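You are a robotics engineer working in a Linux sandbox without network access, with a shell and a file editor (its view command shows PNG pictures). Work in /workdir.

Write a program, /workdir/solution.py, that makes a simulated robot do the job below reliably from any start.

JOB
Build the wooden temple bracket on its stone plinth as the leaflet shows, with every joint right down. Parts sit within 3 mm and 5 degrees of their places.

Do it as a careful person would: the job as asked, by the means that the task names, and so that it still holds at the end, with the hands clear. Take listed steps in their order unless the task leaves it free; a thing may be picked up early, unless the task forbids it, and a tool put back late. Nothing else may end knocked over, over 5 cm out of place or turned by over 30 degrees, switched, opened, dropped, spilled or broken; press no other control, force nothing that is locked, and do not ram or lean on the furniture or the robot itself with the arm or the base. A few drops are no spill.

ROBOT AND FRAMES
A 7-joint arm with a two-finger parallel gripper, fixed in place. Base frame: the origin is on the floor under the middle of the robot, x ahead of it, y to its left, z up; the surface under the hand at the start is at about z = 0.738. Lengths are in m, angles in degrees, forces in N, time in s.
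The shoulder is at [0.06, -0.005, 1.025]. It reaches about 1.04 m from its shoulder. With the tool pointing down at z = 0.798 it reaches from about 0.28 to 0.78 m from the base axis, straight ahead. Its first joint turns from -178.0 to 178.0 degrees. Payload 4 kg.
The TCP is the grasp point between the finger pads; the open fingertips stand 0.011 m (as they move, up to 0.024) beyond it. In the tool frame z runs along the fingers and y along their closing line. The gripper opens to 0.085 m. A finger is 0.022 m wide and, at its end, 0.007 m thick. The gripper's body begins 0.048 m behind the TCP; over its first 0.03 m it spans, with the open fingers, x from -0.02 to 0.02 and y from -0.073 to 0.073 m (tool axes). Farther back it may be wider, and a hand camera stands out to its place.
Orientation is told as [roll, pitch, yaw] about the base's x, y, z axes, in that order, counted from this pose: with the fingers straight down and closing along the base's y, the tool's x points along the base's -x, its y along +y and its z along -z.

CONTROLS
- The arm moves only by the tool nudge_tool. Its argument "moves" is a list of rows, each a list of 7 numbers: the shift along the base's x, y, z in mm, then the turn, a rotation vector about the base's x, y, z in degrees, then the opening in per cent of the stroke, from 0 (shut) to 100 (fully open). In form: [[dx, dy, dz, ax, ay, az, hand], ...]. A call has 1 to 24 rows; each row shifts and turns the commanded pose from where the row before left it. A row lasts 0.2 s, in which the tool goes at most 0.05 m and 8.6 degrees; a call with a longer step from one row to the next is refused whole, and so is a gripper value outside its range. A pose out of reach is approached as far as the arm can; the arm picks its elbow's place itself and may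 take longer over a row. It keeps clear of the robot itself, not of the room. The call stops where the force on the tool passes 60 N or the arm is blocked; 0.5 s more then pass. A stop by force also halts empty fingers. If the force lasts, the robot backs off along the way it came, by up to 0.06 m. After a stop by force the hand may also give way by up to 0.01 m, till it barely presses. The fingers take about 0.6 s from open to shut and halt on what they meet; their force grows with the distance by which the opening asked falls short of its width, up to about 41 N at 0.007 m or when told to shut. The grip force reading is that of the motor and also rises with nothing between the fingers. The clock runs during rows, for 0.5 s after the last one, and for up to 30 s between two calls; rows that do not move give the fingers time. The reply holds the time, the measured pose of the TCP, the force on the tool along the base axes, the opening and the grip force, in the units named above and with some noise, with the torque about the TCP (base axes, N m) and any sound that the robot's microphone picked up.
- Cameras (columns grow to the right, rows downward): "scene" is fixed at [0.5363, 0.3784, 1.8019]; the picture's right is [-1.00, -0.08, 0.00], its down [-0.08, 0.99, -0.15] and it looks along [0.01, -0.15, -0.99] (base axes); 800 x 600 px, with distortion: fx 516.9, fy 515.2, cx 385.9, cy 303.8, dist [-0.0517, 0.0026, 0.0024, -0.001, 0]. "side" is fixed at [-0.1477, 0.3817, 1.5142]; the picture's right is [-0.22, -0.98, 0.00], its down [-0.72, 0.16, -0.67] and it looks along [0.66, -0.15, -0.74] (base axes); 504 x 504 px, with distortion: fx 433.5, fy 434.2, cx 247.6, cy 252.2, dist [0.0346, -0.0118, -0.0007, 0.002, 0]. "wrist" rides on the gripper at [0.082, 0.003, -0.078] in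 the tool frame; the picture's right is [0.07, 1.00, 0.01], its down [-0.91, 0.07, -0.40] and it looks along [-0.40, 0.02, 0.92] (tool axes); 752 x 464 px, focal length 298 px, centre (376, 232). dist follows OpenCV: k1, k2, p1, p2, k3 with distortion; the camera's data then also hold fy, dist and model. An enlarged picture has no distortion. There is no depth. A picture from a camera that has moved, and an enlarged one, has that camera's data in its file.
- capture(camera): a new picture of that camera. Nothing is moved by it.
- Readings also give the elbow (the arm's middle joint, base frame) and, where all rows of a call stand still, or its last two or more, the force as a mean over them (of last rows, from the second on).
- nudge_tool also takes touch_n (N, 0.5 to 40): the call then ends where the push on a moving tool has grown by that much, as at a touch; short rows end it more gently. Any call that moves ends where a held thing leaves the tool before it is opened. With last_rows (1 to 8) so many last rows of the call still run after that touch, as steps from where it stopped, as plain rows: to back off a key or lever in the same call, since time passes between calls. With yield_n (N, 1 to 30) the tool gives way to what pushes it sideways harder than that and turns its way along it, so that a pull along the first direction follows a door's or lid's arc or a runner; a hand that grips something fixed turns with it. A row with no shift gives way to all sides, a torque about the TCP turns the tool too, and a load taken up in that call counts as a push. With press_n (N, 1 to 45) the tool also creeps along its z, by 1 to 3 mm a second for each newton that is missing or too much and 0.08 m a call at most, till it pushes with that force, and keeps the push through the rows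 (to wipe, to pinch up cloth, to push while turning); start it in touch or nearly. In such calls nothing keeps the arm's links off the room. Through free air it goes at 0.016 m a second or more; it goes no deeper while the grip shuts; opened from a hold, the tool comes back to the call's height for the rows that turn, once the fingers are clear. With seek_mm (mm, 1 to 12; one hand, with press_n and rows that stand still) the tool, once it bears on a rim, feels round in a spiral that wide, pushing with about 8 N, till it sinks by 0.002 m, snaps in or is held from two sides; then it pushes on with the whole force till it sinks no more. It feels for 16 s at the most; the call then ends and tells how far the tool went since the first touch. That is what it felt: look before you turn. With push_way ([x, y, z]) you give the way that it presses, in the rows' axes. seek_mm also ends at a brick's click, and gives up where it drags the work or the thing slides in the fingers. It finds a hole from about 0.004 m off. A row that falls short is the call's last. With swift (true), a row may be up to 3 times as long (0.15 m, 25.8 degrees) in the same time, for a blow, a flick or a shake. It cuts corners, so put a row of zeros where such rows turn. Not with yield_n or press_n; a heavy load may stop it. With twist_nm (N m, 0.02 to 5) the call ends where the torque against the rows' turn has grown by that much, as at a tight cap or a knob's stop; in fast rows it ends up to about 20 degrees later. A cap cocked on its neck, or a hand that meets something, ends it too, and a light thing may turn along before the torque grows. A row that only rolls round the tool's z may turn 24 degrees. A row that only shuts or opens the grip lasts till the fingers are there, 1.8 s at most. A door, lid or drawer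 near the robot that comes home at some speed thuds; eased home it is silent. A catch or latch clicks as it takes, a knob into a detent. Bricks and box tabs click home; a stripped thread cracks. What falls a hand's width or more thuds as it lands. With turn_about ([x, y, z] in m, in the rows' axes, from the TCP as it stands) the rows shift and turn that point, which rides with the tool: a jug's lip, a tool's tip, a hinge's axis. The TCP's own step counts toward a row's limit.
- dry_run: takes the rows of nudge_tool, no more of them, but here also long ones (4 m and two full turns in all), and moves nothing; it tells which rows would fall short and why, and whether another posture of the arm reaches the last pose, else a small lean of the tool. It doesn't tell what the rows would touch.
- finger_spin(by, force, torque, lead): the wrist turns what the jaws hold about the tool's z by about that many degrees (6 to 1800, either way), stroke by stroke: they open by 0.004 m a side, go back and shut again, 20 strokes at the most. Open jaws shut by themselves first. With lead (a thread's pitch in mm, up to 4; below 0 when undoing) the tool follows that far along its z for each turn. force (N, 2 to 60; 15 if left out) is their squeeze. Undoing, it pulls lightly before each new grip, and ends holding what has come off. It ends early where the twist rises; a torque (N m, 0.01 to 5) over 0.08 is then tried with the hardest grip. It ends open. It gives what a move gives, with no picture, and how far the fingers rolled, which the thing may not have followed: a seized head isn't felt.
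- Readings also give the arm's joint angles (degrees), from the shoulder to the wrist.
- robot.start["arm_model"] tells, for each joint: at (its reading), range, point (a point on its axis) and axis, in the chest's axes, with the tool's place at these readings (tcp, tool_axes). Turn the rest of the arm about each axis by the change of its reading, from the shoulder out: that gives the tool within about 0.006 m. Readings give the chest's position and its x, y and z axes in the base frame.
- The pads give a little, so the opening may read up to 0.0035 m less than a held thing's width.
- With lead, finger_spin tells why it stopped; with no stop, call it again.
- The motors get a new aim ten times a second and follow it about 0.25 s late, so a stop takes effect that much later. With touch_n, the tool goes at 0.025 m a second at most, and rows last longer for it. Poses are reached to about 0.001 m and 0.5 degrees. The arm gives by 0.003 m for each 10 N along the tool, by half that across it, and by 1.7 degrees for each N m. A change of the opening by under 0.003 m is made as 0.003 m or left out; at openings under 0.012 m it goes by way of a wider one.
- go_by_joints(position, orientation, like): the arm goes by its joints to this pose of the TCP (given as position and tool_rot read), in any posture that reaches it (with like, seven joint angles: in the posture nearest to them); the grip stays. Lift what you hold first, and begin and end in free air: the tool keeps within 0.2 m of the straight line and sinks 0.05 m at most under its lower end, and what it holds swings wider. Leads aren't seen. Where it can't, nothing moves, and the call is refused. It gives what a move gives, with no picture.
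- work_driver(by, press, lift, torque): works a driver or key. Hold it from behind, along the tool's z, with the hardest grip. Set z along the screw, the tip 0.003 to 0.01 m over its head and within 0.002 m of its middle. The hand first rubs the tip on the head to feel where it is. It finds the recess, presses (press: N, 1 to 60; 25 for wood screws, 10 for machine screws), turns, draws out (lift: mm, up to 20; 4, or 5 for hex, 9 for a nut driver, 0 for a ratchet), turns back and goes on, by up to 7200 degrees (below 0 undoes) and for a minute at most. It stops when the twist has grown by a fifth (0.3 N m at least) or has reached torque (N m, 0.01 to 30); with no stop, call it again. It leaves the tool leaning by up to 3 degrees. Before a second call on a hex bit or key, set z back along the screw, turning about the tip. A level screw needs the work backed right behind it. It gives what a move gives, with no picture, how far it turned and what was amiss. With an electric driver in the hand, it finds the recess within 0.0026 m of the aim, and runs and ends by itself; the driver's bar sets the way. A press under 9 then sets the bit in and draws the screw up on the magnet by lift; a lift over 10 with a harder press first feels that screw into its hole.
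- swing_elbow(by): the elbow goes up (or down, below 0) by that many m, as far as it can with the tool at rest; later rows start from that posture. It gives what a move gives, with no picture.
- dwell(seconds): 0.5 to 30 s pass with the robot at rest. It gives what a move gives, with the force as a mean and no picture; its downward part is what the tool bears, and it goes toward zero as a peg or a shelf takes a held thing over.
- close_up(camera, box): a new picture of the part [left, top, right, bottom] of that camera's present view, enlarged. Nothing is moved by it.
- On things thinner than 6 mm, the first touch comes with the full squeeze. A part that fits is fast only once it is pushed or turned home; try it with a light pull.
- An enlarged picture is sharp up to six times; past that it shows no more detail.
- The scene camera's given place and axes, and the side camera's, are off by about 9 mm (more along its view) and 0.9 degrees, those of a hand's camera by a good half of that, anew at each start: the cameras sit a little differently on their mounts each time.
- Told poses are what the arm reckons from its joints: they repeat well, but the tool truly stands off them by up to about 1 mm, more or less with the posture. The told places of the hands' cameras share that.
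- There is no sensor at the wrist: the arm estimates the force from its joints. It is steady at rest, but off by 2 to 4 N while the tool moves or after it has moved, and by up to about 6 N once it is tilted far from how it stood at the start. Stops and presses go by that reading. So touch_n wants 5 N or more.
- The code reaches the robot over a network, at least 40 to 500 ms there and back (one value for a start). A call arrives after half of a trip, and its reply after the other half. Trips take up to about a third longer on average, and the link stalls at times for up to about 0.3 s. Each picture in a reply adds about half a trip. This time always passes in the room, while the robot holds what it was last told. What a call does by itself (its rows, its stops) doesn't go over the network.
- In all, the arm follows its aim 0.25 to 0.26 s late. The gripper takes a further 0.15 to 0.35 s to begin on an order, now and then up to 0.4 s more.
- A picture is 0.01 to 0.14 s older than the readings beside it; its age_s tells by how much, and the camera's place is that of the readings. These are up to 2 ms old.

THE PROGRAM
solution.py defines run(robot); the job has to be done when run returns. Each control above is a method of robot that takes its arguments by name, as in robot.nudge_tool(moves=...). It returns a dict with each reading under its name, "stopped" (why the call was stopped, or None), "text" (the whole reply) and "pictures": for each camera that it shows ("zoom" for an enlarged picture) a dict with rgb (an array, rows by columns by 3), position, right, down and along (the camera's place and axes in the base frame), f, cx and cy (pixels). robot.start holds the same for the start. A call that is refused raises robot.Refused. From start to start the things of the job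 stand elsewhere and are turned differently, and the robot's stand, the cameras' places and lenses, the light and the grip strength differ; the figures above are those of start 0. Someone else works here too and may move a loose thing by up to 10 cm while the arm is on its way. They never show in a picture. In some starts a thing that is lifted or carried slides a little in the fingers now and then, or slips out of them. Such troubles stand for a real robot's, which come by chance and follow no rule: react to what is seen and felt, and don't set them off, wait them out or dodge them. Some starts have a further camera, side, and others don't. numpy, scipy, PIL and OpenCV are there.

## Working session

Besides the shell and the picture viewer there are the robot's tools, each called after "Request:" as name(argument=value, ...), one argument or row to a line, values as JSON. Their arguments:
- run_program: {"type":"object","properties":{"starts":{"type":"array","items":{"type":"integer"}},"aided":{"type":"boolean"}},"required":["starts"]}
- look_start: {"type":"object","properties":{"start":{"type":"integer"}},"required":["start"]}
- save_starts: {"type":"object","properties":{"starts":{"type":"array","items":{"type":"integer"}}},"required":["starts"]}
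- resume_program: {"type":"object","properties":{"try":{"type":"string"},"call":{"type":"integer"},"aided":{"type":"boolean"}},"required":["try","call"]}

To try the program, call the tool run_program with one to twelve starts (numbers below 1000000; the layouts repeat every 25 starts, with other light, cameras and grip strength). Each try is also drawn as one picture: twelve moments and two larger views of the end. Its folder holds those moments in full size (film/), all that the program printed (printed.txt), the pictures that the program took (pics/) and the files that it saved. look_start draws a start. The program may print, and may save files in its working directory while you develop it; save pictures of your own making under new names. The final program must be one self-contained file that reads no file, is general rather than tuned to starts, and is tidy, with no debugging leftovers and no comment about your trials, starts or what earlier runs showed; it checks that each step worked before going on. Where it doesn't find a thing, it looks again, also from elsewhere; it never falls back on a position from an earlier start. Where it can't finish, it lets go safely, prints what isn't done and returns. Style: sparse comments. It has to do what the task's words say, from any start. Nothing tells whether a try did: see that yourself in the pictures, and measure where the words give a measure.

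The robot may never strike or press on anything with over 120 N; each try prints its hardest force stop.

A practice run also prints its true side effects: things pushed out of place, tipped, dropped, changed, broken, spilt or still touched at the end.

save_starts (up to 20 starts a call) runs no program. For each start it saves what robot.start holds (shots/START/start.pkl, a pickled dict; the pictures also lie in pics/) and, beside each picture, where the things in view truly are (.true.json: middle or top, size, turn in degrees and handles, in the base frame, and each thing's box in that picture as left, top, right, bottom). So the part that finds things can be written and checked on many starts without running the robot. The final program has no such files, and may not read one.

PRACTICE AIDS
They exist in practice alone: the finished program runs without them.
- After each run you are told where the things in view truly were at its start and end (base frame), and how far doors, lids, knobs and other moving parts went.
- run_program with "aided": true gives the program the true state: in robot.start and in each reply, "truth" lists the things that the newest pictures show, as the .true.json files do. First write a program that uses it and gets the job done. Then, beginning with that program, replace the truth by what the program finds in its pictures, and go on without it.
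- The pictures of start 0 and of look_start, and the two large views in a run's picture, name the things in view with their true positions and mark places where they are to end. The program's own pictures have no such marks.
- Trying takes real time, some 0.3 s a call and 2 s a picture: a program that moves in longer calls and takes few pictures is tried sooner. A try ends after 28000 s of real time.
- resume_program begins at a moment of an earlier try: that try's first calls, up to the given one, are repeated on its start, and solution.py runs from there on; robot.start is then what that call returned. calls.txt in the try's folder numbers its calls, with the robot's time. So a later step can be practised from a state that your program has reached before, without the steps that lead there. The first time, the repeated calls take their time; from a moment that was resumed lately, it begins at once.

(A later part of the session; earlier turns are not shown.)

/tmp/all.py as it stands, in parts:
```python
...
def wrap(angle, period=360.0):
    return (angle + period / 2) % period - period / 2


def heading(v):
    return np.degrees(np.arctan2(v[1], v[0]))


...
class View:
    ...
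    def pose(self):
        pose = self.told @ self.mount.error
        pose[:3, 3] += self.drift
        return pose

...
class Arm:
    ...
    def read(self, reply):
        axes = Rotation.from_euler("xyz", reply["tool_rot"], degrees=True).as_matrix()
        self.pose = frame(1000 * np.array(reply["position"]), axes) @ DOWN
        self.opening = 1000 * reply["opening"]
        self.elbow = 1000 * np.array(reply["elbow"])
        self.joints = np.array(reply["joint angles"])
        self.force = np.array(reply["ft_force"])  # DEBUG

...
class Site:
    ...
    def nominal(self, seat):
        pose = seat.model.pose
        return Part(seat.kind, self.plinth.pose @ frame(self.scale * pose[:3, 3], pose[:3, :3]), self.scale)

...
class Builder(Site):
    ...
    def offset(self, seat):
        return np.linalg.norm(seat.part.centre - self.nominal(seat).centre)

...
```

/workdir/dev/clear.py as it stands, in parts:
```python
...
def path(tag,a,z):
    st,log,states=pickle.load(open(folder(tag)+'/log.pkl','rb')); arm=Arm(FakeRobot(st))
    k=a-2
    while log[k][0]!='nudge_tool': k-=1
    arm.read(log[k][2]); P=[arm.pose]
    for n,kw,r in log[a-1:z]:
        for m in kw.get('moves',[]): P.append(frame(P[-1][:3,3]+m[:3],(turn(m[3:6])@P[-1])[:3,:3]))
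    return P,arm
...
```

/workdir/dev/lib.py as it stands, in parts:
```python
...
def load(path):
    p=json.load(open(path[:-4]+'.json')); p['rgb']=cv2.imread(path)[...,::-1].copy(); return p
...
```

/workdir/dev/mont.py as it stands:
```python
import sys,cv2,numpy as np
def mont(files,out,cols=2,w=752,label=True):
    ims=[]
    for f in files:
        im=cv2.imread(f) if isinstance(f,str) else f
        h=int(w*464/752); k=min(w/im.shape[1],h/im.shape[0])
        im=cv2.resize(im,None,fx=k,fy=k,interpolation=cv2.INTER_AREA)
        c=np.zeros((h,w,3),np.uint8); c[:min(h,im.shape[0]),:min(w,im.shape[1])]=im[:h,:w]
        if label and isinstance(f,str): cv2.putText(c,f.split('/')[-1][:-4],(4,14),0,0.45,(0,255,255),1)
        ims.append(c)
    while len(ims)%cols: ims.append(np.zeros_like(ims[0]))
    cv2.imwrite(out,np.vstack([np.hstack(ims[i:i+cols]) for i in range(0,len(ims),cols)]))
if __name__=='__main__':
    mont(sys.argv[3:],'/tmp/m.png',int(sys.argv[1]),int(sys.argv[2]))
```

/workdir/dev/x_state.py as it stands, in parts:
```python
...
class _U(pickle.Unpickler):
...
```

```bash
cd /workdir; sed -n 1,110p src/a_geom.py; cat dev/x_graft.py dev/lib.py dev/build.sh dev/resume.sh
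```

```text
"""Builds the temple bracket on its plinth. Lengths are in mm, angles in degrees."""
import collections
import contextlib
import copy
import functools
import itertools

import cv2
import numpy as np
from scipy import ndimage
from scipy.optimize import least_squares
from scipy.spatial import ConvexHull, cKDTree
from scipy.spatial.transform import Rotation

X, Y, Z = np.eye(3)
DEBUG = None


class Trouble(Exception):
    """A step that did not work."""


def unit(v):
    return v / (np.linalg.norm(v, axis=-1, keepdims=True) + 1e-12)


def wrap(angle, period=360.0):
    return (angle + period / 2) % period - period / 2


def heading(v):
    return np.degrees(np.arctan2(v[1], v[0]))


def frame(origin=(0, 0, 0), axes=np.eye(3)):
    T = np.eye(4)
    T[:3, :3], T[:3, 3] = axes, origin
    return T


def turn(vector):
    return frame(axes=cv2.Rodrigues(np.radians(np.asarray(vector, float)))[0])


def turn_of(T):
    return Rotation.from_matrix(T[:3, :3]).as_rotvec(degrees=True)


def turn_between(a, b):
    axis = np.cross(a, b)
    return turn(unit(axis) * heading([a @ b, np.linalg.norm(axis)]))


def nearest(poses, other):
    return max(poses, key=lambda pose: (pose * other)[:3, :3].sum())


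def inverse(T):
    return frame(-T[:3, :3].T @ T[:3, 3], T[:3, :3].T)


def apply(T, points):
    return np.asarray(points, float) @ T[:3, :3].T + T[:3, 3]


def about(point, T):
    return frame(point) @ T @ frame(-np.asarray(point))


def toward(a, b, shift_share, turn_share):
    return frame(shift_share * (b - a)[:3, 3]) @ a @ turn(turn_share * turn_of(inverse(a) @ b))


def raised(T, height):
    return frame(height * Z) @ T


def tilt_of(T):
    return np.degrees(np.arccos(np.clip(T[2, 2], -1, 1)))


def levelled(T):
    return frame(T[:3, 3]) @ turn(heading(T[:, 0]) * Z)


def span(reach, step):
    n = int(round(reach / step))
    return np.arange(-n, n + 1) * step


def box(xs, ys, zs):
    return np.array(list(itertools.product(xs, ys, zs)), float)


class Solids:
    """A union of convex solids."""

    def __init__(self, solids):
        self.solids = [np.asarray(s, float) for s in solids]
        self.hulls = [ConvexHull(s) for s in self.solids]
        planes = [np.unique(h.equations.round(6), axis=0) for h in self.hulls]
        self.first = np.cumsum([0] + [len(p) for p in planes[:-1]])
        self.planes = np.vstack(planes)
        self.corners = np.vstack(self.solids)
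        self.low, self.high = self.corners.min(0), self.corners.max(0)
        self.middle, self.bounds = (self.low + self.high) / 2, box(*zip(self.low, self.high))
        self.radius = np.linalg.norm(self.high - self.middle)

    def depths(self, points):
        return points @ self.planes[:, :3].T + self.planes[:, 3]

def _graft(spy):
    b = load_state(*GRAFT, spy); a = b.arm
    b.shut_in, b.takedowns, b.truings = None, 0, 0
    for s in b.seats: s.misses = 0
    a.read(spy.start); a.aim, a.asked = a.pose, a.opening
    spy.start = pickle.load(open(GRAFT[0] + '/log.pkl', 'rb'))[0]
    b.doubt = True
    patch(b)
    b.build()
_run = _graft
import glob,json,sys,os,pickle,time
sys.path.insert(0,'/workdir/dev')
from mont import mont
exec(compile(''.join(open(f).read() for f in sorted(glob.glob('/workdir/src/[a-y]_*.py'))),'/tmp/all.py','exec'))
open('/tmp/all.py','w').write(''.join(open(f).read() for f in sorted(glob.glob('/workdir/src/[a-y]_*.py'))))
np.set_printoptions(precision=2,suppress=True,linewidth=200)
def load(path):
    p=json.load(open(path[:-4]+'.json')); p['rgb']=cv2.imread(path)[...,::-1].copy(); return p
def draw(view,parts,k=1,others=()):
    im=cv2.resize(view.rgb[...,::-1],None,fx=k,fy=k,interpolation=cv2.INTER_CUBIC)
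    for t in trace_all([view],parts,others,2):
        g,tr=t.match(t.part.world(t.points),0.3)
        for p,q in zip(t.origin,tr):
            cv2.circle(im,tuple(int(x) for x in ((p+0.5)*k-0.5)*16),12,(255,255,0) if q>0.25 else (255,0,255),-1,cv2.LINE_AA,4)
    return im
NAMES={'stone plinth':'plinth','round column':'column'}
def truth(i):
    th={}
    for f in glob.glob(f'/workdir/shots/{i}/pics/*.true.json'):
        for t in json.load(open(f))['things']: th[(t['name'],tuple(t['centre']))]=t
    th=list(th.values()); s=[t for t in th if t['name']=='long green arm'][0]['size'][0]/.194
    return [Part(NAMES.get(t['name'],t['name']),frame([1000*t['centre'][0],1000*t['centre'][1],1000*t['foot_top_z'][0]])@turn(t['yaw']*Z),s) for t in th]
class FakeRobot:
    def __init__(s,start): s.start=start
def survey_data(i):
    d=sorted(glob.glob(f'/workdir/runs/00[78]_start{i}'))[-1]
    st,log=pickle.load(open(d+'/log.pkl','rb'))
    arm=Arm(FakeRobot(st)); files=[f for f in sorted(glob.glob(d+'/pics/*.png')) if '/000_' not in f]
    assert len(files)==len(log)
    V={}
    for f,l in zip(files,log):
        arm.pose,arm.opening,arm.elbow=l['pose'],l['opening'],l['elbow']
        v=arm.view('scene' if l['tag'] in('scene','tile') else 'wrist',load(f)); v.name=f.split('/')[-1][:3]
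        V.setdefault(l['tag'],[]).append(v)
    return arm,V
SETS=[0,1,4,6,7,9,12,13,16,22]
class End(Exception): pass
class Replay:
    class Refused(Exception): pass
    def __init__(s,d,last=None):
        s.d=d if d.startswith('/') else '/workdir/runs/'+d
        s.start,s.log=pickle.load(open(s.d+'/log.pkl','rb'))[:2]; s.n=0; s.last=last or len(s.log)
        s.files=iter([f for f in sorted(glob.glob(s.d+'/pics/*.png'),key=lambda f:int(f.split('/')[-1].split('_')[0])) if '/000_' not in f])
    def __getattr__(s,name):
        def call(**kw):
            if s.n>=s.last: raise End()
            nm,k,r=s.log[s.n]; s.n+=1
            if nm!=name: raise End(f'diverged at {s.n}: {nm} vs {name}')
            if isinstance(r,str): raise s.Refused(r)
            r=dict(r); r['pictures']={c:dict(p,rgb=cv2.imread(next(s.files))[...,::-1].copy()) for c,p in r.get('pictures',{}).items()}
            return r
        return call
exec(open('/workdir/dev/x_state.py').read())
def folder(tag):
    r,_,s=str(tag).partition(':'); return sorted(glob.glob(f'/workdir/runs/{int(r):03d}_start{s or "*"}'))[0]
def state(tag,call):
    d=folder(tag); R=Replay(d); b=load_state(d,call,R); R.n=b.call
    files=list(R.files); later=sum(len(r.get('pictures',{})) for _,_,r in R.log[b.call:] if not isinstance(r,str))
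    R.files=iter(files[len(files)-later:]); return b
def views_in(tag,a,z,call=None):
    """all pictures of calls a..z as views, with the builder state at call"""
    d=folder(tag); R=Replay(d); b=load_state(d,call or a,R); arm=b.arm
    files=list(R.files); V={}
    total=sum(len(r.get('pictures',{})) for _,_,r in R.log if not isinstance(r,str)); k=len(files)-total
    for n,(nm,kw,r) in enumerate(R.log,1):
        if isinstance(r,str): continue
        if 'position' in r and 'tool_rot' in r and 'elbow' in r and n<=z: arm.read(r)
        for c,p in r.get('pictures',{}).items():
            if a<=n<=z: V[n]=arm.view(kw['camera'],dict(p,rgb=cv2.imread(files[k])[...,::-1].copy())); V[n].cam=kw['camera']
            k+=1
    return b,V
#!/bin/bash
# build.sh: debug build; build.sh final: DEBUG lines stripped
cd /workdir
if [ "$1" = final ]; then cat src/[a-z]_*.py | grep -v DEBUG > solution.py; else cat src/[a-z]_*.py dev/x_state.py dev/x_debug.py "$@" > solution.py; fi
python -m py_compile solution.py && wc -l solution.py
#!/bin/bash
# resume.sh FOLDER CALL [STOP] [extra files]
cd /workdir; echo "RESUME=('/workdir/runs/$1',$2); STOP=${3:-99}" > /tmp/resume.py; shift; shift; shift; dev/build.sh /tmp/resume.py "$@"
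```

```bash
cd /workdir; cat dev/x_state.py; cat dev/x_debug.py | head -70; ls runs | sed 's/_.*//' | uniq -c | tail -15
```

```text
import pickle, time, traceback, io
class _P(pickle.Pickler):
    def persistent_id(self, o):
        if isinstance(o, Shape): return ('shape', [k for k, v in SHAPES.items() if v is o][0])
        if isinstance(o, type) and globals().get(o.__name__) is o and o.__module__ == Part.__module__: return ('class', o.__name__)
        if isinstance(o, View): return ('none', 0)
        if isinstance(o, Arm): return ('none', 0)
class _U(pickle.Unpickler):
    def persistent_load(self, p):
        return SHAPES[p[1]] if p[0] == 'shape' else globals()[p[1]] if p[0] == 'class' else None
def dump_state(b):
    f = io.BytesIO(); a = b.arm
    _P(f).dump((b.__dict__, {k: v for k, v in a.__dict__.items() if k not in ('robot', 'first', 'mounts')}, {k: m.error for k, m in a.mounts.items()}))
    return f.getvalue()
def load_state(folder, call, robot=None):
    start, log, states = pickle.load(open(folder + '/log.pkl', 'rb'))
    class Fake: pass
    fake = Fake(); fake.start = start
    b = Builder(Arm(fake)); b.arm.robot = robot
    call = max(k for k in states if k <= call)
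    d, a, m = _U(io.BytesIO(states[call])).load()
    d.pop('arm'); b.__dict__.update(d); b.arm.__dict__.update(a)
    for k in m: b.arm.mounts[k].error = m[k]
    b.call = call
    if hasattr(b.area, "points"): b.area = ConvexHull(b.area.points).equations
    for s, t in zip(b.seats, leaflet()): s.central = t.central
    return b
np.set_printoptions(precision=2, suppress=True, linewidth=200)
_t0 = time.time(); _summary = []; _states = {}; RESUME = None; STOP = 99; LIMIT = 2400
class _Spy:
    def __init__(self, robot):
        self.robot, self.start, self.Refused, self.n, self.log, self.truth, self.t = robot, robot.start, robot.Refused, 0, [], None, 0
    def __getattr__(self, name):
        def call(**kw):
            self.n += 1
            if time.time() - _t0 > LIMIT: _summary.append('TIME CAP'); raise KeyboardInterrupt
            try:
                r = getattr(self.robot, name)(**kw)
            except self.Refused as e:
                self.log.append((name, kw, str(e))); DEBUG('REFUSED', str(e)); raise
            self.log.append((name, kw, {k: ({c: {a: b for a, b in p.items() if a != 'rgb'} for c, p in v.items()} if k == 'pictures' else v) for k, v in r.items()}))
            self.truth = r.get('truth') or self.truth; self.t = r.get('time_s', self.t)
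            for line in r['text'].splitlines():
                if any(w in line for w in ('sound', 'reach', 'heard', 'short')): DEBUG('!!', line)
            return r
        return call
def _fmt(a):
    if isinstance(a, (float, np.floating)): return '%.2f' % a
    if isinstance(a, (list, tuple)): return '(' + ' '.join(map(_fmt, a)) + ')'
    return str(a)
def DEBUG(tag, *a, view=None, parts=()):
    if tag == 'identify': return
    if tag == 'state':
        _states[_spy.n] = dump_state(a[0])
        if len(a[0].tower) >= STOP: raise KeyboardInterrupt
        return
    line = ' '.join(['%3d %4.0f %4.0f' % (_spy.n, _spy.t, time.time() - _t0), tag, *map(_fmt, a)])
    open('debug.txt', 'a').write(line + '\n')
    if tag in ('TROUBLE', 'END'): _summary.append(line[:4] + line[14:100].replace('TROUBLE', ''))
    for k, view in enumerate([] if view is None else view if isinstance(view, list) else [view]):
        im = view.rgb[..., ::-1].copy()
        for t in trace_all([view], parts, (), 2):
            g, tr = t.match(t.part.world(t.points), 0.3)
            for p, q in zip(t.origin, tr):
                cv2.circle(im, tuple(int(x) for x in p * 16), 12, (255, 255, 0) if q > 0.25 else (255, 0, 255), -1, cv2.LINE_AA, 4)
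        cv2.imwrite('v%03d_%s%s.jpg' % (_spy.n, tag.strip(), k or ''), im)
_run = run
def run(robot):
    global _spy
    _spy = _Spy(robot)
    try:
        if RESUME:
            folder, call = RESUME
            _spy.start, log, _ = pickle.load(open(folder + '/log.pkl', 'rb'))
            _spy.log, _spy.n = log[:call], call
            b = load_state(folder, call, _spy); assert b.call == call
            b.build()
        else:
            _run(_spy)
    except KeyboardInterrupt: pass
    except Exception:
        DEBUG('CRASH', traceback.format_exc()); _summary.append(traceback.format_exc()[-200:])
    print('\n'.join(_summary[:3] + _summary[3:][-4:]))
    pickle.dump((_spy.start, _spy.log, _states), open('log.pkl', 'wb'))
     12 031
      1 032
      1 033
      1 034
      1 035
      1 036
      1 037
     12 038
     12 039
     12 044
     12 045
     12 046
      2 047
      1 048
      1 049
```

```bash
cd /workdir; cat > /tmp/tw.py <<'E'
exec(open('/workdir/dev/lib.py').read())
for d in sorted(glob.glob('/workdir/runs/03[189]_*')+glob.glob('/workdir/runs/04[47]_*')):
    if not os.path.exists(d+'/log.pkl'): continue
    start,log,states=pickle.load(open(d+'/log.pkl','rb'))
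    class F: pass
    f=F(); f.start=start
    b=Builder(Arm(f)); out=[]; seen=set()
    for c in sorted(states):
        try: dd,a,m=_U(io.BytesIO(states[c])).load()
        except Exception as e: break
        dd.pop('arm'); b.__dict__.update(dd); n=len(b.tower)
        if n in (16,18,19,20) and n not in seen and not (n>18 and b.doubt):
            seen.add(n)
            out.append('%d: %.1f ['%(n,max(b.offset(s) for s in b.seats if s.part))+' '.join('%.1f'%wrap(heading(s.part.pose[:,0])-heading(b.nominal(s).pose[:,0]),90) for s in b.seats if s.part and ('long' in s.kind or n==20 and s.kind=='blue beam'))+']')
    print(d[14:],' | '.join(out))
E
python /tmp/tw.py
```

```text
031_start25 16: 1.4 [0.4 0.8] | 18: 1.6 [0.7 0.8] | 19: 2.3 [0.9 1.4] | 20: 2.1 [0.9 1.3 0.2 0.1]
031_start36 16: 1.1 [0.1 0.1] | 18: 0.6 [0.1 0.2] | 19: 1.3 [-0.1 -0.1] | 20: 1.9 [-0.1 -0.2 -0.1 -0.1]
031_start38 
031_start39 16: 1.4 [-0.0 0.2] | 18: 1.8 [0.2 0.3] | 19: 1.9 [0.3 0.5] | 20: 1.5 [0.2 -0.1 0.1 0.2]
031_start45 16: 1.1 [-0.1 -0.2] | 18: 1.9 [0.0 0.1] | 19: 1.1 [0.3 0.3] | 20: 1.4 [-0.5 0.0 -0.5 -0.5]
031_start46 16: 0.6 [0.1 0.0] | 18: 2.3 [0.2 0.2] | 19: 0.7 [0.3 0.4] | 20: 1.2 [0.3 0.6 -0.2 -0.2]
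031_start48 
031_start49 16: 1.8 [0.3 -0.0] | 18: 1.8 [0.4 0.1] | 19: 1.6 [0.2 0.3] | 20: 1.8 [-0.0 0.2 -0.3 -0.4]
031_start50 16: 1.4 [-0.2 0.1] | 18: 1.4 [0.0 0.2] | 19: 0.8 [-0.0 -0.2] | 20: 1.4 [0.6 0.8 -0.2 -0.1]
031_start52 16: 0.9 [0.0 -0.1] | 18: 1.1 [0.2 -0.2] | 19: 2.1 [0.8 0.8] | 20: 3.3 [1.0 1.6 -0.5 -0.5]
031_start53 16: 1.6 [-0.2 0.0] | 18: 1.6 [-0.1 0.2] | 19: 1.7 [0.2 -0.6] | 20: 3.5 [-0.7 -0.6 -0.4 -0.4]
031_start55 16: 0.8 [-0.3 -0.3] | 18: 1.2 [-0.3 -0.3] | 19: 1.5 [-0.2 0.2] | 20: 1.3 [-0.1 0.3 0.2 0.2]
038_start38 16: 1.1 [-0.3 -0.0] | 18: 1.5 [-0.3 -0.0] | 19: 2.3 [-0.1 0.0] | 20: 2.7 [0.4 0.2 0.0 -0.0]
038_start48 16: 0.8 [0.4 0.3] | 18: 0.7 [0.3 0.3] | 19: 0.8 [0.3 0.3] | 20: 1.1 [0.3 0.5 -0.0 0.1]
038_start51 16: 1.6 [-0.9 -1.0] | 18: 1.9 [-0.9 -1.0] | 19: 2.6 [-1.2 -1.8] | 20: 2.6 [-0.8 -1.5 0.1 0.1]
038_start52 16: 1.5 [-0.2 -0.5] | 18: 1.0 [-0.2 -0.2] | 19: 1.4 [-0.2 -0.3] | 20: 1.3 [-0.4 -0.6 -0.1 -0.1]
038_start54 16: 1.3 [0.1 -0.4] | 18: 1.2 [-0.0 -0.5] | 19: 0.8 [-0.2 -0.2] | 20: 0.8 [0.0 0.2 0.1 0.0]
038_start56 16: 1.1 [0.1 0.1] | 18: 1.9 [0.1 0.2] | 19: 1.7 [0.1 0.1] | 20: 1.4 [-0.2 -0.7 0.2 0.2]
038_start57 16: 0.7 [-0.4 -0.1] | 18: 1.4 [-0.3 0.1] | 19: 1.5 [-0.7 -0.3] | 20: 1.1 [-0.4 -0.3 0.4 0.3]
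038_start58 16: 0.7 [-0.1 -0.1] | 18: 1.0 [-0.2 -0.1] | 19: 1.2 [-0.1 -0.4] | 20: 1.0 [-0.0 -0.1 0.2 0.3]
038_start59 16: 0.8 [-0.0 0.3] | 18: 0.8 [-0.0 0.0] | 19: 1.0 [0.1 0.1] | 20: 1.3 [0.3 0.2 0.3 0.3]
038_start60 
038_start61 
038_start62 16: 1.1 [0.0 0.1] | 18: 1.5 [0.0 0.0] | 19: 1.1 [0.4 0.4] | 20: 1.5 [0.8 0.7 0.3 0.3]
039_start56 16: 1.9 [-0.3 -0.7] | 18: 2.8 [-1.1 -1.1] | 19: 2.2 [-1.2 -1.2] | 20: 1.3 [-0.5 -0.3 0.1 0.1]
039_start60 16: 2.0 [-0.1 0.3] | 18: 1.9 [-0.2 -0.0] | 19: 1.1 [-0.1 -0.2] | 20: 2.0 [-0.4 -0.5 -0.2 -0.3]
039_start61 16: 1.4 [0.2 0.2] | 18: 1.1 [0.3 0.2] | 19: 1.3 [0.1 0.1] | 20: 1.1 [-0.1 -0.4 -0.3 -0.2]
039_start63 16: 1.1 [0.2 0.4] | 18: 1.9 [0.2 0.5] | 19: 2.4 [0.4 0.4] | 20: 2.9 [1.0 1.0 0.3 0.3]
039_start64 16: 1.7 [0.3 0.2] | 18: 2.3 [0.3 0.1] | 19: 1.3 [0.7 0.4] | 20: 0.9 [0.5 0.4 0.2 0.1]
039_start65 16: 1.1 [0.2 -0.5] | 18: 1.2 [0.4 -0.4] | 19: 1.3 [0.2 -0.8] | 20: 1.4 [0.0 -0.6 -0.0 0.0]
039_start66 16: 1.0 [-0.0 -0.2] | 18: 1.5 [0.0 -0.0] | 19: 1.6 [0.2 0.6] | 20: 1.5 [0.2 0.8 -0.4 -0.3]
039_start67 16: 0.9 [0.2 0.0] | 18: 1.3 [0.3 0.2] | 19: 0.9 [0.5 0.5] | 20: 1.4 [0.3 0.8 -0.2 -0.3]
039_start68 
039_start69 16: 0.8 [0.5 -0.0] | 18: 1.3 [0.5 0.1] | 19: 1.0 [0.6 0.5] | 20: 1.2 [0.2 0.6 0.1 0.0]
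039_start70 16: 0.7 [-0.1 -0.0] | 18: 0.7 [0.1 0.2] | 19: 1.6 [-0.1 -0.5] | 20: 2.1 [-0.5 -1.0 -0.2 -0.1]
039_start71 16: 1.1 [-0.2 0.0] | 18: 1.2 [0.1 0.2] | 19: 1.2 [0.3 0.7] | 20: 0.7 [0.1 0.2 -0.1 -0.1]
044_start1034 16: 0.6 [-0.2 0.1] | 18: 1.0 [-0.2 0.1] | 19: 0.8 [-0.2 0.2] | 20: 1.1 [0.3 0.7 0.1 0.1]
044_start1055 16: 0.5 [0.0 -0.1] | 18: 1.0 [-0.0 -0.1] | 19: 1.7 [-0.1 -0.6] | 20: 1.4 [-0.5 -0.5 -0.2 -0.1]
044_start1066 16: 2.0 [0.1 0.0] | 18: 1.5 [0.4 0.4] | 19: 1.9 [0.3 0.4] | 20: 2.9 [0.3 0.5 -0.2 -0.4]
044_start1071 16: 1.2 [-0.3 -0.8] | 18: 1.6 [-0.7 -0.7] | 19: 1.2 [-0.7 -0.7] | 20: 1.6 [-0.9 -0.7 -0.2 -0.2]
044_start68 16: 0.8 [-0.0 0.0] | 18: 1.2 [-0.1 -0.1] | 19: 0.7 [0.2 0.4] | 20: 1.4 [0.4 0.2 0.3 0.3]
044_start72 16: 1.2 [0.2 0.1] | 18: 1.5 [0.4 0.2] | 19: 1.9 [0.7 0.8] | 20: 1.5 [0.5 0.9 -0.1 -0.1]
044_start73 16: 0.8 [0.2 0.2] | 18: 1.0 [0.2 0.3] | 19: 1.2 [0.3 0.7] | 20: 1.5 [0.7 0.9 0.1 0.1]
044_start74 16: 1.0 [0.1 0.2] | 18: 1.7 [-0.1 0.2] | 19: 1.5 [0.2 0.5] | 20: 1.7 [-0.0 0.4 -0.2 -0.3]
044_start75 16: 1.5 [0.8 0.7] | 18: 1.9 [0.9 0.6] | 19: 1.4 [0.2 0.5] | 20: 2.0 [0.4 0.9 0.4 0.4]
044_start76 16: 1.1 [-0.5 -0.5] | 18: 1.5 [-0.6 -0.4] | 19: 0.9 [-0.0 0.3] | 20: 1.1 [0.3 0.5 0.3 0.2]
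044_start77 16: 1.6 [-0.2 -0.0] | 18: 3.5 [-0.2 0.1] | 19: 2.5 [-0.3 -0.4] | 20: 2.8 [-0.7 -0.7 0.2 0.2]
044_start78 16: 1.4 [-0.0 0.0] | 18: 2.3 [-0.0 0.2] | 19: 2.2 [-0.0 -0.0] | 20: 2.2 [-0.2 0.9 0.2 0.2]
047_start102 16: 1.7 [0.1 -0.2] | 18: 1.1 [0.2 -0.1] | 19: 1.6 [0.2 0.3] | 20: 1.8 [0.2 0.5 -0.0 -0.1]
047_start96 16: 1.3 [0.2 -0.4] | 18: 1.9 [-0.2 -0.3] | 19: 1.7 [-0.1 -0.2] | 20: 1.2 [-0.2 -0.3 0.1 0.1]
```

```bash
cd /workdir; grep -n -i "stop\|force" runs/046_start102/calls.txt | cut -c1-200 | head; wc -l runs/046_start102/calls.txt; cat runs/046_start102/printed.txt; ls runs/046_start102 runs/046_start102/film; sed -n 1,3p runs/046_start102/calls.txt | cut -c1-200
```

```text
684 runs/046_start102/calls.txt
Not done: a part sits 3.8 mm off its place.
runs/046_start102:
calls.txt
film
film.png
pics
printed.txt
solution.py

runs/046_start102/film:
00_0s.png
01_52s.png
02_107s.png
03_159s.png
04_233s.png
05_327s.png
06_464s.png
07_640s.png
08_876s.png
09_1026s.png
10_1202s.png
11_1397s.png
1 7.0 s go_by_joints
2 8.2 s nudge_tool
3 8.3 s close_up
```

```bash
cd /workdir; grep "fitted\|gripped\|locate" runs/049_start102/debug.txt | cut -c1-110 | head -60; cat src/c_arm.py | sed -n 60,167p
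```

```text
  7 1305  948   fitted 0.73 [-0.26  0.07 -0.  ] ([0.04 0.39 0.57] [-0.41 -0.2   0.72] [ 0.37 -0.19  1.16]) (0.
 14 1325  959   fitted 0.77 [-0.39  0.14 -0.  ] ([0.12 0.32 0.7 ] [-0.34 -0.1   0.76] [ 0.23 -0.22  1.21]) (0.
 16 1330  962 locate long green arm [-0.    0.04 -0.01] 0.96
 20 1336  969 gripped 17.50 17.56 [-0.9  0.1  1.5]
 31 1359  988   fitted 0.74 [-0.15 -0.01 -0.  ] ([0.02 0.34 0.53] [-0.43 -0.14  0.58] [ 0.42 -0.2   1.31]) (0.
 33 1366  992 locate long blue arm [-0.08 -0.16 -0.15] 0.97
 36 1371  996 gripped 17.50 17.56 [1.  0.3 2.1]
 50 1398 1027   fitted 0.75 [-0.26  0.07 -0.  ] ([-0.01  0.37  0.47] [-0.27 -0.12  0.55] [ 0.29 -0.25  1.29]) 
 52 1404 1030 locate long green arm [ 0.   -0.09 -0.  ] 0.98
 55 1408 1036 gripped 17.50 17.56 [-1.  -0.4  1.9]
 66 1432 1054   fitted 0.76 [-0.26 -0.08 -0.  ] ([0.13 0.32 0.71] [-0.32 -0.22  0.82] [ 0.19 -0.1   1.15]) (0.
 68 1439 1057 locate long blue arm [-0.26 -0.23 -0.18] 0.99
 71 1444 1062 gripped 17.50 17.56 [-0.2 -1.5  2.2]
 82 1466 1078   fitted 0.78 [-0.25 -0.07 -0.  ] ([0.11 0.35 0.63] [-0.22 -0.22  0.62] [ 0.11 -0.12  1.02]) (0.
 84 1472 1081 locate long green arm [ 0.01 -0.21 -0.17] 0.95
 87 1476 1085 gripped 17.50 17.56 [-0.8  0.7  0.9]
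 98 1500 1104   fitted 0.71 [-0.34 -0.13 -0.  ] ([0.1 0.2 0.6] [-0.24 -0.09  0.89] [ 0.15 -0.11  1.35]) (0.46 
100 1505 1107 locate long green arm [-0.   -0.29 -0.06] 0.98
104 1511 1112 gripped 17.50 17.56 [0.2 0.7 2.9]
115 1534 1130   fitted 0.73 [-0.43  0.12 -0.  ] ([0.08 0.33 0.43] [-0.29 -0.34  0.61] [0.22 0.   1.07]) (0.53 
117 1541 1134 locate long blue arm [-0.59  1.04  0.08] 0.93
120 1546 1139 gripped 17.50 17.56 [0.2 0.4 0.3]
131 1571 1160   fitted 0.74 [-0.41  0.01 -0.  ] ([-0.01  0.13  0.66] [-0.38 -0.09  0.83] [ 0.4  -0.04  1.34]) 
133 1576 1163 locate long green arm [ 0.   -0.09 -0.06] 0.97
138 1582 1168 gripped 17.50 17.56 [-0.7 -0.5  2.1]
152 1610 1205   fitted 0.73 [-0.4  0.2 -0. ] ([-0.22  0.37  0.72] [-0.24 -0.22  0.69] [ 0.47 -0.15  0.99]) (0.
154 1615 1208 locate long green arm [-0.01  0.28  0.  ] 0.98
157 1620 1213 gripped 17.50 17.56 [-0.2  1.2  0.4]
169 1646 1237   fitted 0.76 [-0.31  0.19 -0.  ] ([-0.02  0.37  0.61] [-0.25 -0.35  0.72] [ 0.28 -0.02  1.06]) 
172 1656 1242 locate long blue arm [-0.34 -0.04 -0.18] 0.99
177 1662 1248 gripped 17.50 17.56 [1.1 0.9 2.2]
189 1687 1272   fitted 0.74 [-0.27 -0.09 -0.  ] ([-0.05  0.36  0.59] [-0.25 -0.1   0.74] [ 0.3  -0.26  1.19]) 
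191 1692 1274 locate long green arm [-0.01  0.15 -0.01] 0.99
194 1696 1280 gripped 17.50 17.56 [-2.2  0.   1.9]
205 1719 1298   fitted 0.72 [-0.34 -0.08 -0.  ] ([-0.1   0.23  0.5 ] [-0.27  0.06  0.51] [ 0.37 -0.29  0.92]) 
207 1727 1302 locate long blue arm [-0.02 -0.04 -0.09] 1.00
210 1732 1306 gripped 17.50 17.56 [-0.7 -0.5  1.7]
221 1755 1326   fitted 0.78 [ 0.07 -0.1  -0.  ] ([0.02 0.31 0.7 ] [-0.35 -0.05  0.69] [ 0.33 -0.25  1.05]) (0.
223 1762 1330 locate long blue arm [ 0.15  0.06 -0.03] 0.98
228 1769 1336 gripped 17.50 17.56 [-1.  -0.5  1.1]
239 1793 1358   fitted 0.75 [ 0.05 -0.08 -0.  ] ([0.1  0.37 0.47] [-0.31 -0.09  0.68] [ 0.21 -0.27  1.12]) (0.
241 1801 1362 locate long blue arm [0.06 0.24 0.01] 0.95
245 1806 1367 gripped 17.50 17.56 [-2.9 -0.1  1.4]
256 1830 1387   fitted 0.78 [-0.13 -0.   -0.  ] ([-0.03  0.42  0.48] [-0.26 -0.12  0.71] [ 0.29 -0.29  1.14]) 
258 1835 1390 locate long green arm [-0.01  0.15 -0.1 ] 0.98
261 1839 1394 gripped 17.50 17.56 [-1.5  1.1  1.6]
272 1863 1416   fitted 0.73 [-0.06  0.33 -0.  ] ([0.13 0.33 0.71] [-0.43 -0.25  0.85] [ 0.3  -0.09  0.96]) (0.
274 1870 1419 locate long blue arm [ 0.04 -0.02 -0.03] 0.98
277 1875 1423 gripped 17.50 17.56 [-0.3 -0.7  0.5]
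290 1902 1455   fitted 0.76 [ 0.04 -0.05 -0.  ] ([-0.13  0.39  0.55] [-0.12 -0.17  0.81] [ 0.26 -0.22  1.09]) 
292 1909 1459 locate long blue arm [ 0.08 -0.29 -0.05] 0.97
295 1914 1464 gripped 17.50 17.56 [ 0.6 -2.1 -0.3]
307 1938 1487   fitted 0.78 [ 0.06 -0.01 -0.  ] ([0.04 0.47 0.66] [-0.38 -0.29  0.72] [ 0.34 -0.18  1.14]) (0.
309 1945 1491 locate long blue arm [-0.18 -0.23 -0.09] 1.00
312 1949 1495 gripped 17.50 17.56 [ 1.2 -0.9  2.6]
323 1973 1516   fitted 0.73 [ 0.02 -0.16 -0.  ] ([-0.08  0.27  0.8 ] [-0.2  -0.26  0.85] [ 0.28 -0.01  0.98]) 
325 1978 1519 locate long green arm [ 0.01 -0.34 -0.08] 0.98
329 1984 1524 gripped 17.50 17.56 [-1.3 -0.4  1.6]
342 2009 1552   fitted 0.74 [ 0.13 -0.27 -0.  ] ([0.04 0.3  0.5 ] [-0.34 -0.34  0.67] [0.3  0.05 0.99]) (0.58 
344 2017 1556 locate long blue arm [0.25 0.11 0.11] 0.99
        hinge = np.cross(forearm, tool[:3, 2])
        if not -0.38 < forearm @ tool[:3, 2] < 0.98 or hinge @ np.cross(Z, line) < 0:
            return None
        return self.shoulder + elbow, heading([-hinge @ tool[:3, 1], hinge @ tool[:3, 0]])

    def leaned(self, tool, most, pivot=None):
        """The pose itself where it is in reach, else tipped by as little as will do."""
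        pivot = tool[:3, 3] if pivot is None else pivot
        axis = unit(np.cross(tool[:3, 2], pivot - self.shoulder) * (1, 1, 0))
        for angle in sorted(span(most, 0.5 if most < 20 else 1.5), key=abs):
            pose = about(pivot, turn(angle * axis)) @ tool
            if self.posture(pose):
                return pose
        return None

    def follow(self, poses, opening=None, pace=40.0, rest=0, **options):
        """Goes through the poses; tells whether the tool came to the last one unhindered."""
        if opening is not None:
            self.asked = opening
        hand = float(np.clip(100 * self.asked / STROKE, 0, 100))
        rows = []
        for a, b in zip([self.aim] + poses, poses):
            step = np.r_[b[:3, 3] - a[:3, 3], turn_of(b @ inverse(a))]
            n = 1 + int(max(np.linalg.norm(step[:3]) / pace, np.linalg.norm(step[3:]) / 8.5))
            rows += [(step / n).tolist() + [hand]] * n
            self.aim = b
        rows += [[0.0] * 6 + [hand]] * rest
        for k in range(0, len(rows), 24):
            reply = self.robot.nudge_tool(moves=rows[k:k + 24], **options)
            self.read(reply)
            short = "out of reach" in reply["text"]
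            self.strained |= short
            if reply["stopped"] or short:
                DEBUG and DEBUG('stopped', reply['stopped'], self.force)
                self.aim = self.pose
                return False
        # The commanded pose creeps on long ways, so the reckoning leans on the reading.
        self.aim = toward(self.aim, self.pose, min(1.0, 0.3 + np.abs(rows)[:, :6].sum() / 150), 0.3)
        return True

    def home_in(self, tool, tolerance, pace=8.0):
        """Goes to a pose near by, and corrects what is left till the reading is within the tolerance."""
        for _ in range(4):
            if not self.follow([tool], pace=pace, rest=1):
                raise Trouble("the hand was stopped on its way")
            if np.linalg.norm((self.pose - tool)[:3, 3] * (1, 1, 0.5)) < tolerance:
                return

    def grip(self, opening):
        return self.follow([], opening, rest=2)

    def sags(self):
        """Whether the hand's turns have swung the elbow far aside."""
        posture = self.posture(self.pose)
        return bool(posture) and posture[0][2] - self.elbow[2] > 90

    def raise_elbow(self):
        with contextlib.suppress(self.robot.Refused):
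            DEBUG and DEBUG('!! elbow', self.joints, self.pose[:3, 3])
            self.read(self.robot.swing_elbow(by=0.3))
            DEBUG and DEBUG('!! elbow', self.joints, self.pose[:3, 3])

    def jump(self, tool):
        """Goes by the joints to a pose in free air, with the elbow up."""
        like = [heading(self.wrist(tool) - self.shoulder), 30, 0, 80, 0, 65, self.posture(tool)[1]]
        angles = Rotation.from_matrix((tool @ DOWN)[:3, :3]).as_euler("xyz", degrees=True)
        self.read(self.robot.go_by_joints(position=(tool[:3, 3] / 1000).tolist(), orientation=angles.tolist(),
                                          like=[float(angle) for angle in like]))
        self.aim, self.strained = tool, False

    def view(self, camera, picture):
        solids = [apply(self.pose, b) for b in finger_boxes(self.opening)]
        if camera != "wrist":
            wrist = self.wrist(self.pose)
            solids += [limb(self.shoulder, self.elbow, 60), limb(self.elbow, wrist, 60),
                       limb(apply(self.pose, -70 * Z), apply(self.pose, -(self.hand + 50) * Z), 58),
                       apply(self.pose, box((0, 105), (-35, 35), (-190, -60)))]
        return View(picture, self.mounts[camera], Solids(solids))

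    def picture(self, camera, window=None):
        # An enlarged picture has a colour cast of its own, so all of the hand's pictures are taken as such.
        if window is None and camera == "wrist":
            window = 0, 0, *self.first[camera].size
        if window is None:
            picture = self.robot.capture(camera=camera)["pictures"][camera]
        else:
            picture = self.robot.close_up(camera=camera, box=[int(edge) for edge in window])["pictures"]["zoom"]
        if camera == "wrist":
            self.camera = toward(self.camera, inverse(self.pose) @ told_pose(picture), 0.12, 0.12)
            self.pose = told_pose(picture) @ inverse(self.camera)
        return self.view(camera, picture)

    def preview(self, camera, tool):
        """What a camera would have in sight with the tool at that pose."""
        view = copy.copy(self.first[camera])
        view.screen, view.drift = None, np.zeros(3)
        if camera == "wrist":
            view.told = tool @ self.camera
        return view

    def look(self, points, camera="wrist", border=8.0):
        """A picture, enlarged as far as it still holds the points."""
        view = self.preview(camera, self.pose)
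        pixels = view.project(np.vstack([points + step for step in box(*[(-border, border)] * 3)]))
        low, high = np.clip([pixels.min(0), pixels.max(0)], 0, view.size)
        half = view.size * max(((high - low) / view.size).max(), 1 / 6) / 2
        middle = np.clip((low + high) / 2, half, view.size - half)
        return self.picture(camera, np.r_[middle - half, middle + half])
```

```bash
cd /workdir; cat > /tmp/tr.py <<'E'
exec(open('/workdir/dev/lib.py').read())
d='/workdir/runs/049_start102'
start,log,states=pickle.load(open(d+'/log.pkl','rb'))
import re
L=open(d+'/debug.txt').read().splitlines()
for i,l in enumerate(L):
    if 'truing' in l:
        print(l[:100])
        n=int([x for x in L[i:] if 'gripped' in x][0].split()[0])
        r0=log[n-1][2]
        for k in range(n,n+6):
            nm,kw,r=log[k]
            if nm!='nudge_tool': break
            m=np.array(kw['moves'])
            if m[:,2].sum()>10: break
            print('    ',k+1,'cmd',m[:,[0,1,2,5]].sum(0),len(m),'%.0f'%m[-1,6],'got',(np.array(r['position'])-r0['position'])*1000,np.array(r['tool_rot'])-r0['tool_rot'],'F',np.array(r['ft_force']),'T',np.array(r['wrist_torque']))
    if 'TRIAL' in l: print(l)
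    if int(l.split()[0])>300: break
E
python /tmp/tr.py | cut -c1-190
```

```text
 14 1325  960 TRIAL before 3.67 (0.97 2.12 -0.12 -0.18) 20
 14 1325  960 === truing long green arm 3.67 [-0.13  0.54  0.  ] [-0.   -0.   -2.12] 7 12.68 15.00
     21 cmd [-0.08  1.45 -0.26 -2.12] 3 0 got [-0.2  1.  -0.4] [ 0.   0.  -1.9] F [ 0.2 -1.6  3.6] T [0.15 0.13 0.04]
     22 cmd [0. 0. 0. 0.] 2 30 got [-0.4  1.  -1. ] [ 0.   0.  -1.9] F [ 0.2 -0.5  0.8] T [0.14 0.15 0.01]
 31 1359  989 TRIAL   after 3.06 (-0.50 0.06 -1.74 -1.73) 20
 31 1359  989 === truing long blue arm 3.06 [-0.09  0.15  0.  ] [-0.  -0.   0.5] 7 12.68 15.00
     37 cmd [0.45 0.01 0.51 0.58] 2 0 got [0.1 0.  0. ] [0.  0.  0.5] F [1.3 0.8 1.4] T [-0.17  0.19  0.15]
     38 cmd [ 0.16 -0.03  0.18  0.05] 2 0 got [ 0.8 -0.6  0.1] [0.  0.  0.5] F [1.  1.5 0.7] T [-0.24  0.22  0.14]
     39 cmd [-0.05  0.16  0.14  0.05] 2 0 got [ 1.5 -0.3  0.1] [ 0.  -0.3  0.9] F [1.4 0.9 0.4] T [-0.24  0.27  0.06]
     40 cmd [-0.27  0.07  0.14 -0.07] 2 0 got [0.9 0.5 0.8] [ 0.  -0.4  0.8] F [1.9 0.7 0.2] T [-0.14  0.29  0.02]
     41 cmd [0. 0. 0. 0.] 2 30 got [0.4 0.1 0.4] [ 0.  -0.4  0.8] F [0.8 0.4 0.6] T [-0.06  0.15  0.  ]
 50 1398 1027 TRIAL   after 2.20 (0.34 0.50 -0.96 -0.92) 20
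 50 1398 1028 === truing long green arm 2.20 [-0.31  0.14  0.01] [-0.   0.  -0.5] 7 12.68 15.00
     56 cmd [-0.1   0.35  0.06 -0.53] 2 0 got [0.  0.1 0. ] [ 0.   0.  -0.5] F [-0.7 -0.4  2.1] T [0.27 0.09 0.09]
     57 cmd [0. 0. 0. 0.] 2 30 got [0.  0.1 0. ] [ 0.   0.  -0.5] F [-0.6 -0.6  1.9] T [0.27 0.1  0.06]
 66 1432 1054 TRIAL   after 2.81 (0.11 0.09 -1.23 -1.21) 20
 66 1432 1054 === truing long blue arm 2.81 [-0.41  0.06  0.15] [-0.01  0.   -0.11] 7 12.68 15.00
     72 cmd [-0.2  -0.13 -0.11 -0.1 ] 2 0 got [0. 0. 0.] [0. 0. 0.] F [ 0.1 -1.3  2.2] T [ 0.22 -0.04  0.02]
     73 cmd [0. 0. 0. 0.] 2 30 got [ 0.1 -0.3 -0.2] [0. 0. 0.] F [ 0.1 -1.5  1.5] T [ 0.2  -0.07  0.  ]
 82 1466 1078 TRIAL   after 2.82 (-0.06 0.11 -1.21 -1.19) 20
 82 1466 1078 === truing long green arm 2.97 [ 0.06 -0.39  0.01] [-0.    0.01 -1.69] 7 12.68 15.00
     88 cmd [ 0.05  0.73  0.11 -1.63] 2 0 got [0.7 0.6 0. ] [  0.   -0.1 358.7] F [-1.3 -0.9  1.9] T [0.2  0.18 0.11]
     89 cmd [0. 0. 0. 0.] 2 30 got [0.7 0.6 0. ] [  0.   -0.1 358.2] F [-0.8 -1.   1.4] T [0.27 0.15 0.16]
 98 1500 1104 TRIAL before 5.67 (-1.55 -1.62 -2.75 -2.75) 20
 98 1500 1104 === truing long green arm 5.67 [-0.63  0.69  0.19] [-0.    0.01  1.62] 7 12.68 15.00
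     105 cmd [-0.79 -0.11 -0.11  1.56] 2 0 got [-0.6  0.  -0.1] [   0.1    0.1 -358.7] F [ 1.4 -0.2  2.2] T [-0.07  0.26 -0.04]
     106 cmd [0. 0. 0. 0.] 2 30 got [-0.6  0.  -0.1] [  -0.2   -0.3 -358.8] F [ 0.7 -0.1  1.4] T [ 0.05  0.26 -0.01]
115 1534 1131 TRIAL   after 3.27 (-0.36 -0.14 -1.49 -1.47) 20
115 1534 1131 === truing long blue arm 3.27 [-0.34  0.48  0.33] [-0.03  0.    0.36] 7 12.68 15.00
     121 cmd [-0.09  0.08  0.38  0.32] 2 0 got [0.1 0.  0.1] [ 0.  -0.1  0.5] F [0.2 1.  0.6] T [-0.12  0.09  0.03]
     122 cmd [0. 0. 0. 0.] 2 30 got [0.2 0.1 0.4] [ 0.  -0.1  0.5] F [-1.1  0.5  0.7] T [ 0.09 -0.03 -0.11]
131 1571 1160 TRIAL   after 2.63 (0.06 0.32 -1.00 -1.01) 20
131 1571 1160 === truing long green arm 2.63 [-0.08  0.46  0.25] [-0.    0.01 -0.32] 7 12.68 15.00
     139 cmd [-0.06  0.74  0.55 -0.3 ] 2 0 got [ 0.  -0.1  0. ] [0. 0. 0.] F [-0.6 -0.4  2.2] T [0.15 0.04 0.03]
     140 cmd [-0.02  0.25  0.21 -0.08] 2 0 got [-0.3  1.2  0.1] [ 0.1 -0.1 -0.5] F [-1.5 -0.1  0.8] T [ 0.04 -0.16 -0.04]
     141 cmd [ 0.08 -0.15  0.18  0.07] 2 0 got [-0.3  1.3  0.5] [ 0.  -0.1 -0.5] F [-1.9  0.   1.1] T [ 0.07 -0.18 -0.03]
     142 cmd [ 0.08 -0.18  0.06  0.07] 2 0 got [-0.2  1.2  0.5] [ 0.  -0.1 -0.5] F [-1.8  0.2  0.9] T [ 0.06 -0.18 -0.02]
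     143 cmd [0. 0. 0. 0.] 2 30 got [0.8 0.5 0.3] [ 0.  -0.1  0. ] F [-0.7  0.5  0. ] T [ 0.09 -0.02  0.06]
152 1610 1205 TRIAL   after 2.23 (-0.00 0.40 -0.75 -0.76) 20
152 1610 1205 === truing long green arm 2.23 [0.06 0.07 0.31] [-0.    0.01 -0.4 ] 7 12.68 15.00
     158 cmd [ 0.2   0.37  0.68 -0.39] 2 0 got [0.6 1.  1.9] [-0.2 -0.1 -0.4] F [0.1 0.3 0.4] T [ 0.05  0.03 -0.02]
     159 cmd [-0.08 -0.16 -0.32 -0.01] 2 0 got [0.2 0.5 1.7] [-0.2 -0.1 -0.4] F [ 0.1  1.6 -0.2] T [-0.03  0.17  0.01]
     160 cmd [0. 0. 0. 0.] 2 30 got [0.3 0.4 0.9] [-0.2 -0.1 -0.4] F [0.3 2.  0.2] T [-0.12  0.15  0.08]
169 1646 1237 TRIAL   after 3.01 (0.15 0.22 -0.88 -0.88) 20
169 1646 1237 === truing long blue arm 8.17 [-1.54  1.02  0.25] [-0.04 -0.    3.18] 7 12.68 15.00
     178 cmd [-0.07  1.23  0.12  3.28] 3 0 got [0.2 0.9 0.3] [ 0.4 -0.4  3.4] F [1.4 0.8 1.1] T [ 0.11  0.15 -0.11]
     179 cmd [-0.13  0.15 -0.23  0.02] 2 0 got [-0.2  1.2  0.3] [ 0.5 -0.5  3.4] F [1.9 0.1 2.9] T [ 0.06  0.15 -0.11]
     180 cmd [0. 0. 0. 0.] 2 30 got [-0.4  1.2 -0.5] [-0.1 -0.5  3.7] F [1.4 0.7 0.9] T [ 0.14  0.39 -0.07]
189 1687 1272 TRIAL before 3.01 (0.14 0.22 -0.88 -0.88) 20
189 1687 1272 === truing long green arm 3.01 [ 0.05 -0.03  0.3 ] [-0.    0.01 -0.22] 7 12.68 15.00
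     195 cmd [ 0.15  0.24  0.25 -0.17] 2 0 got [0. 0. 0.] [0. 0. 0.] F [-2.3  0.   1.6] T [ 0.21 -0.29  0.09]
     196 cmd [0. 0. 0. 0.] 2 30 got [0. 0. 0.] [0. 0. 0.] F [-2.3 -0.3  1.8] T [ 0.24 -0.31  0.07]
205 1719 1298 TRIAL   after 2.90 (0.51 0.54 -0.71 -0.70) 20
205 1719 1298 === truing long blue arm 2.90 [-0.19 -0.07  0.44] [-0.05 -0.   -0.51] 7 12.68 15.00
     211 cmd [-0.21 -0.61  0.39 -0.42] 2 0 got [-0.1 -0.9  0. ] [ 0.   0.2 -0.1] F [-1.   0.5  1.1] T [0.2  0.01 0.01]
     212 cmd [0. 0. 0. 0.] 2 30 got [-0.1 -0.7  0. ] [ 0.   0.1 -0.1] F [-0.8 -0.4  1. ] T [0.16 0.02 0.01]
221 1755 1326 TRIAL   after 2.81 (0.36 0.36 -0.83 -0.84) 20
221 1755 1326 === truing long blue arm 2.81 [-0.17 -0.05  0.52] [-0.06 -0.   -0.36] 7 12.68 15.00
     229 cmd [-0.41 -0.04  0.63 -0.47] 2 0 got [-0.1 -0.1  1. ] [ 0.  -0.2 -0.5] F [-0.4 -0.6 -0.2] T [ 0.26 -0.12 -0.1 ]
     230 cmd [0. 0. 0. 0.] 2 30 got [-0.1  0.1  0.8] [-0.1  0.3 -0.5] F [-0.4  0.2  1.1] T [ 0.16 -0.24  0.01]
239 1793 1358 TRIAL   after 3.08 (0.08 0.07 -1.26 -1.23) 20
239 1793 1358 === truing long blue arm 3.08 [-0.79  0.11  0.55] [-0.07 -0.   -0.08] 7 12.68 15.00
     246 cmd [-0.98 -0.02  0.35 -0.08] 3 0 got [-0.7  0.3  0.2] [ 0.1 -0.1 -0.1] F [-2.3  0.2  1. ] T [ 0.13 -0.23 -0.24]
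     247 cmd [0. 0. 0. 0.] 2 30 got [-0.8  0.3  0.2] [ 0.1 -0.1 -0.1] F [-2.8  0.6  1.1] T [ 0.13 -0.2  -0.21]
256 1830 1387 TRIAL   after 3.12 (0.06 0.05 -1.27 -1.25) 20
256 1830 1387 === truing long green arm 4.69 [-0.21  0.69  0.31] [-0.    0.02 -2.64] 7 12.68 15.00
     262 cmd [-0.12  1.95  0.26 -2.59] 3 0 got [0.  2.3 0. ] [ 0.1 -0.1 -2.3] F [-1.7 -0.1  0.8] T [-0.02 -0.14 -0.11]
     263 cmd [0. 0. 0. 0.] 2 30 got [0.  2.3 0. ] [ 0.  -0.1 -2.3] F [-1.7  0.9  0.9] T [-0.03 -0.1  -0.11]
272 1863 1416 TRIAL before 3.20 (0.63 0.12 -0.75 -0.78) 20
272 1863 1416 === truing long blue arm 3.20 [-0.51 -0.31  0.55] [-0.08 -0.   -0.63] 7 12.68 15.00
     278 cmd [-0.93  0.04  0.61 -0.59] 3 0 got [-1.2 -0.4  0.2] [ 0.1  0.  -0.5] F [ 0.7  0.7 -0.1] T [ 0.07 -0.1  -0.27]
     279 cmd [ 0.07  0.21  0.12 -0.01] 2 0 got [-1.3 -0.4  0.2] [ 0.1  0.  -0.5] F [ 0.9  0.4 -0.2] T [ 0.1  -0.06 -0.25]
     280 cmd [ 0.1   0.2   0.11 -0.01] 2 0 got [-0.8  0.6  0.1] [ 0.  -0.2 -0.5] F [-0.2  0.3 -0.7] T [-0.04 -0.09 -0.29]
     281 cmd [0. 0. 0. 0.] 2 30 got [-0.7  0.6  1.1] [ 0.  -0.2 -0.5] F [ 0.2 -0.2 -0.5] T [ 0.14  0.03 -0.34]
290 1902 1455 TRIAL   after 3.79 (0.23 -0.07 -1.28 -1.28) 20
290 1902 1455 === truing long blue arm 3.79 [-0.3  -0.7   0.58] [-0.1  -0.   -0.23] 7 12.68 0.00
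     296 cmd [-0.42 -0.67  0.55 -0.17] 2 0 got [0. 0. 0.] [0. 0. 0.] F [ 0.6 -1.8 -0.3] T [ 0.11  0.05 -0.03]
     297 cmd [-0.18 -0.11  0.05 -0.05] 2 0 got [-0.5 -0.3 -0.1] [0. 0. 0.] F [ 1.6 -0.6 -0.7] T [ 0.15  0.06 -0.03]
     298 cmd [0. 0. 0. 0.] 2 30 got [-0.5 -0.3 -0.1] [ 0.4 -0.3  0. ] F [ 0.5 -1.4 -1.4] T [ 0.25 -0.01  0.01]
```

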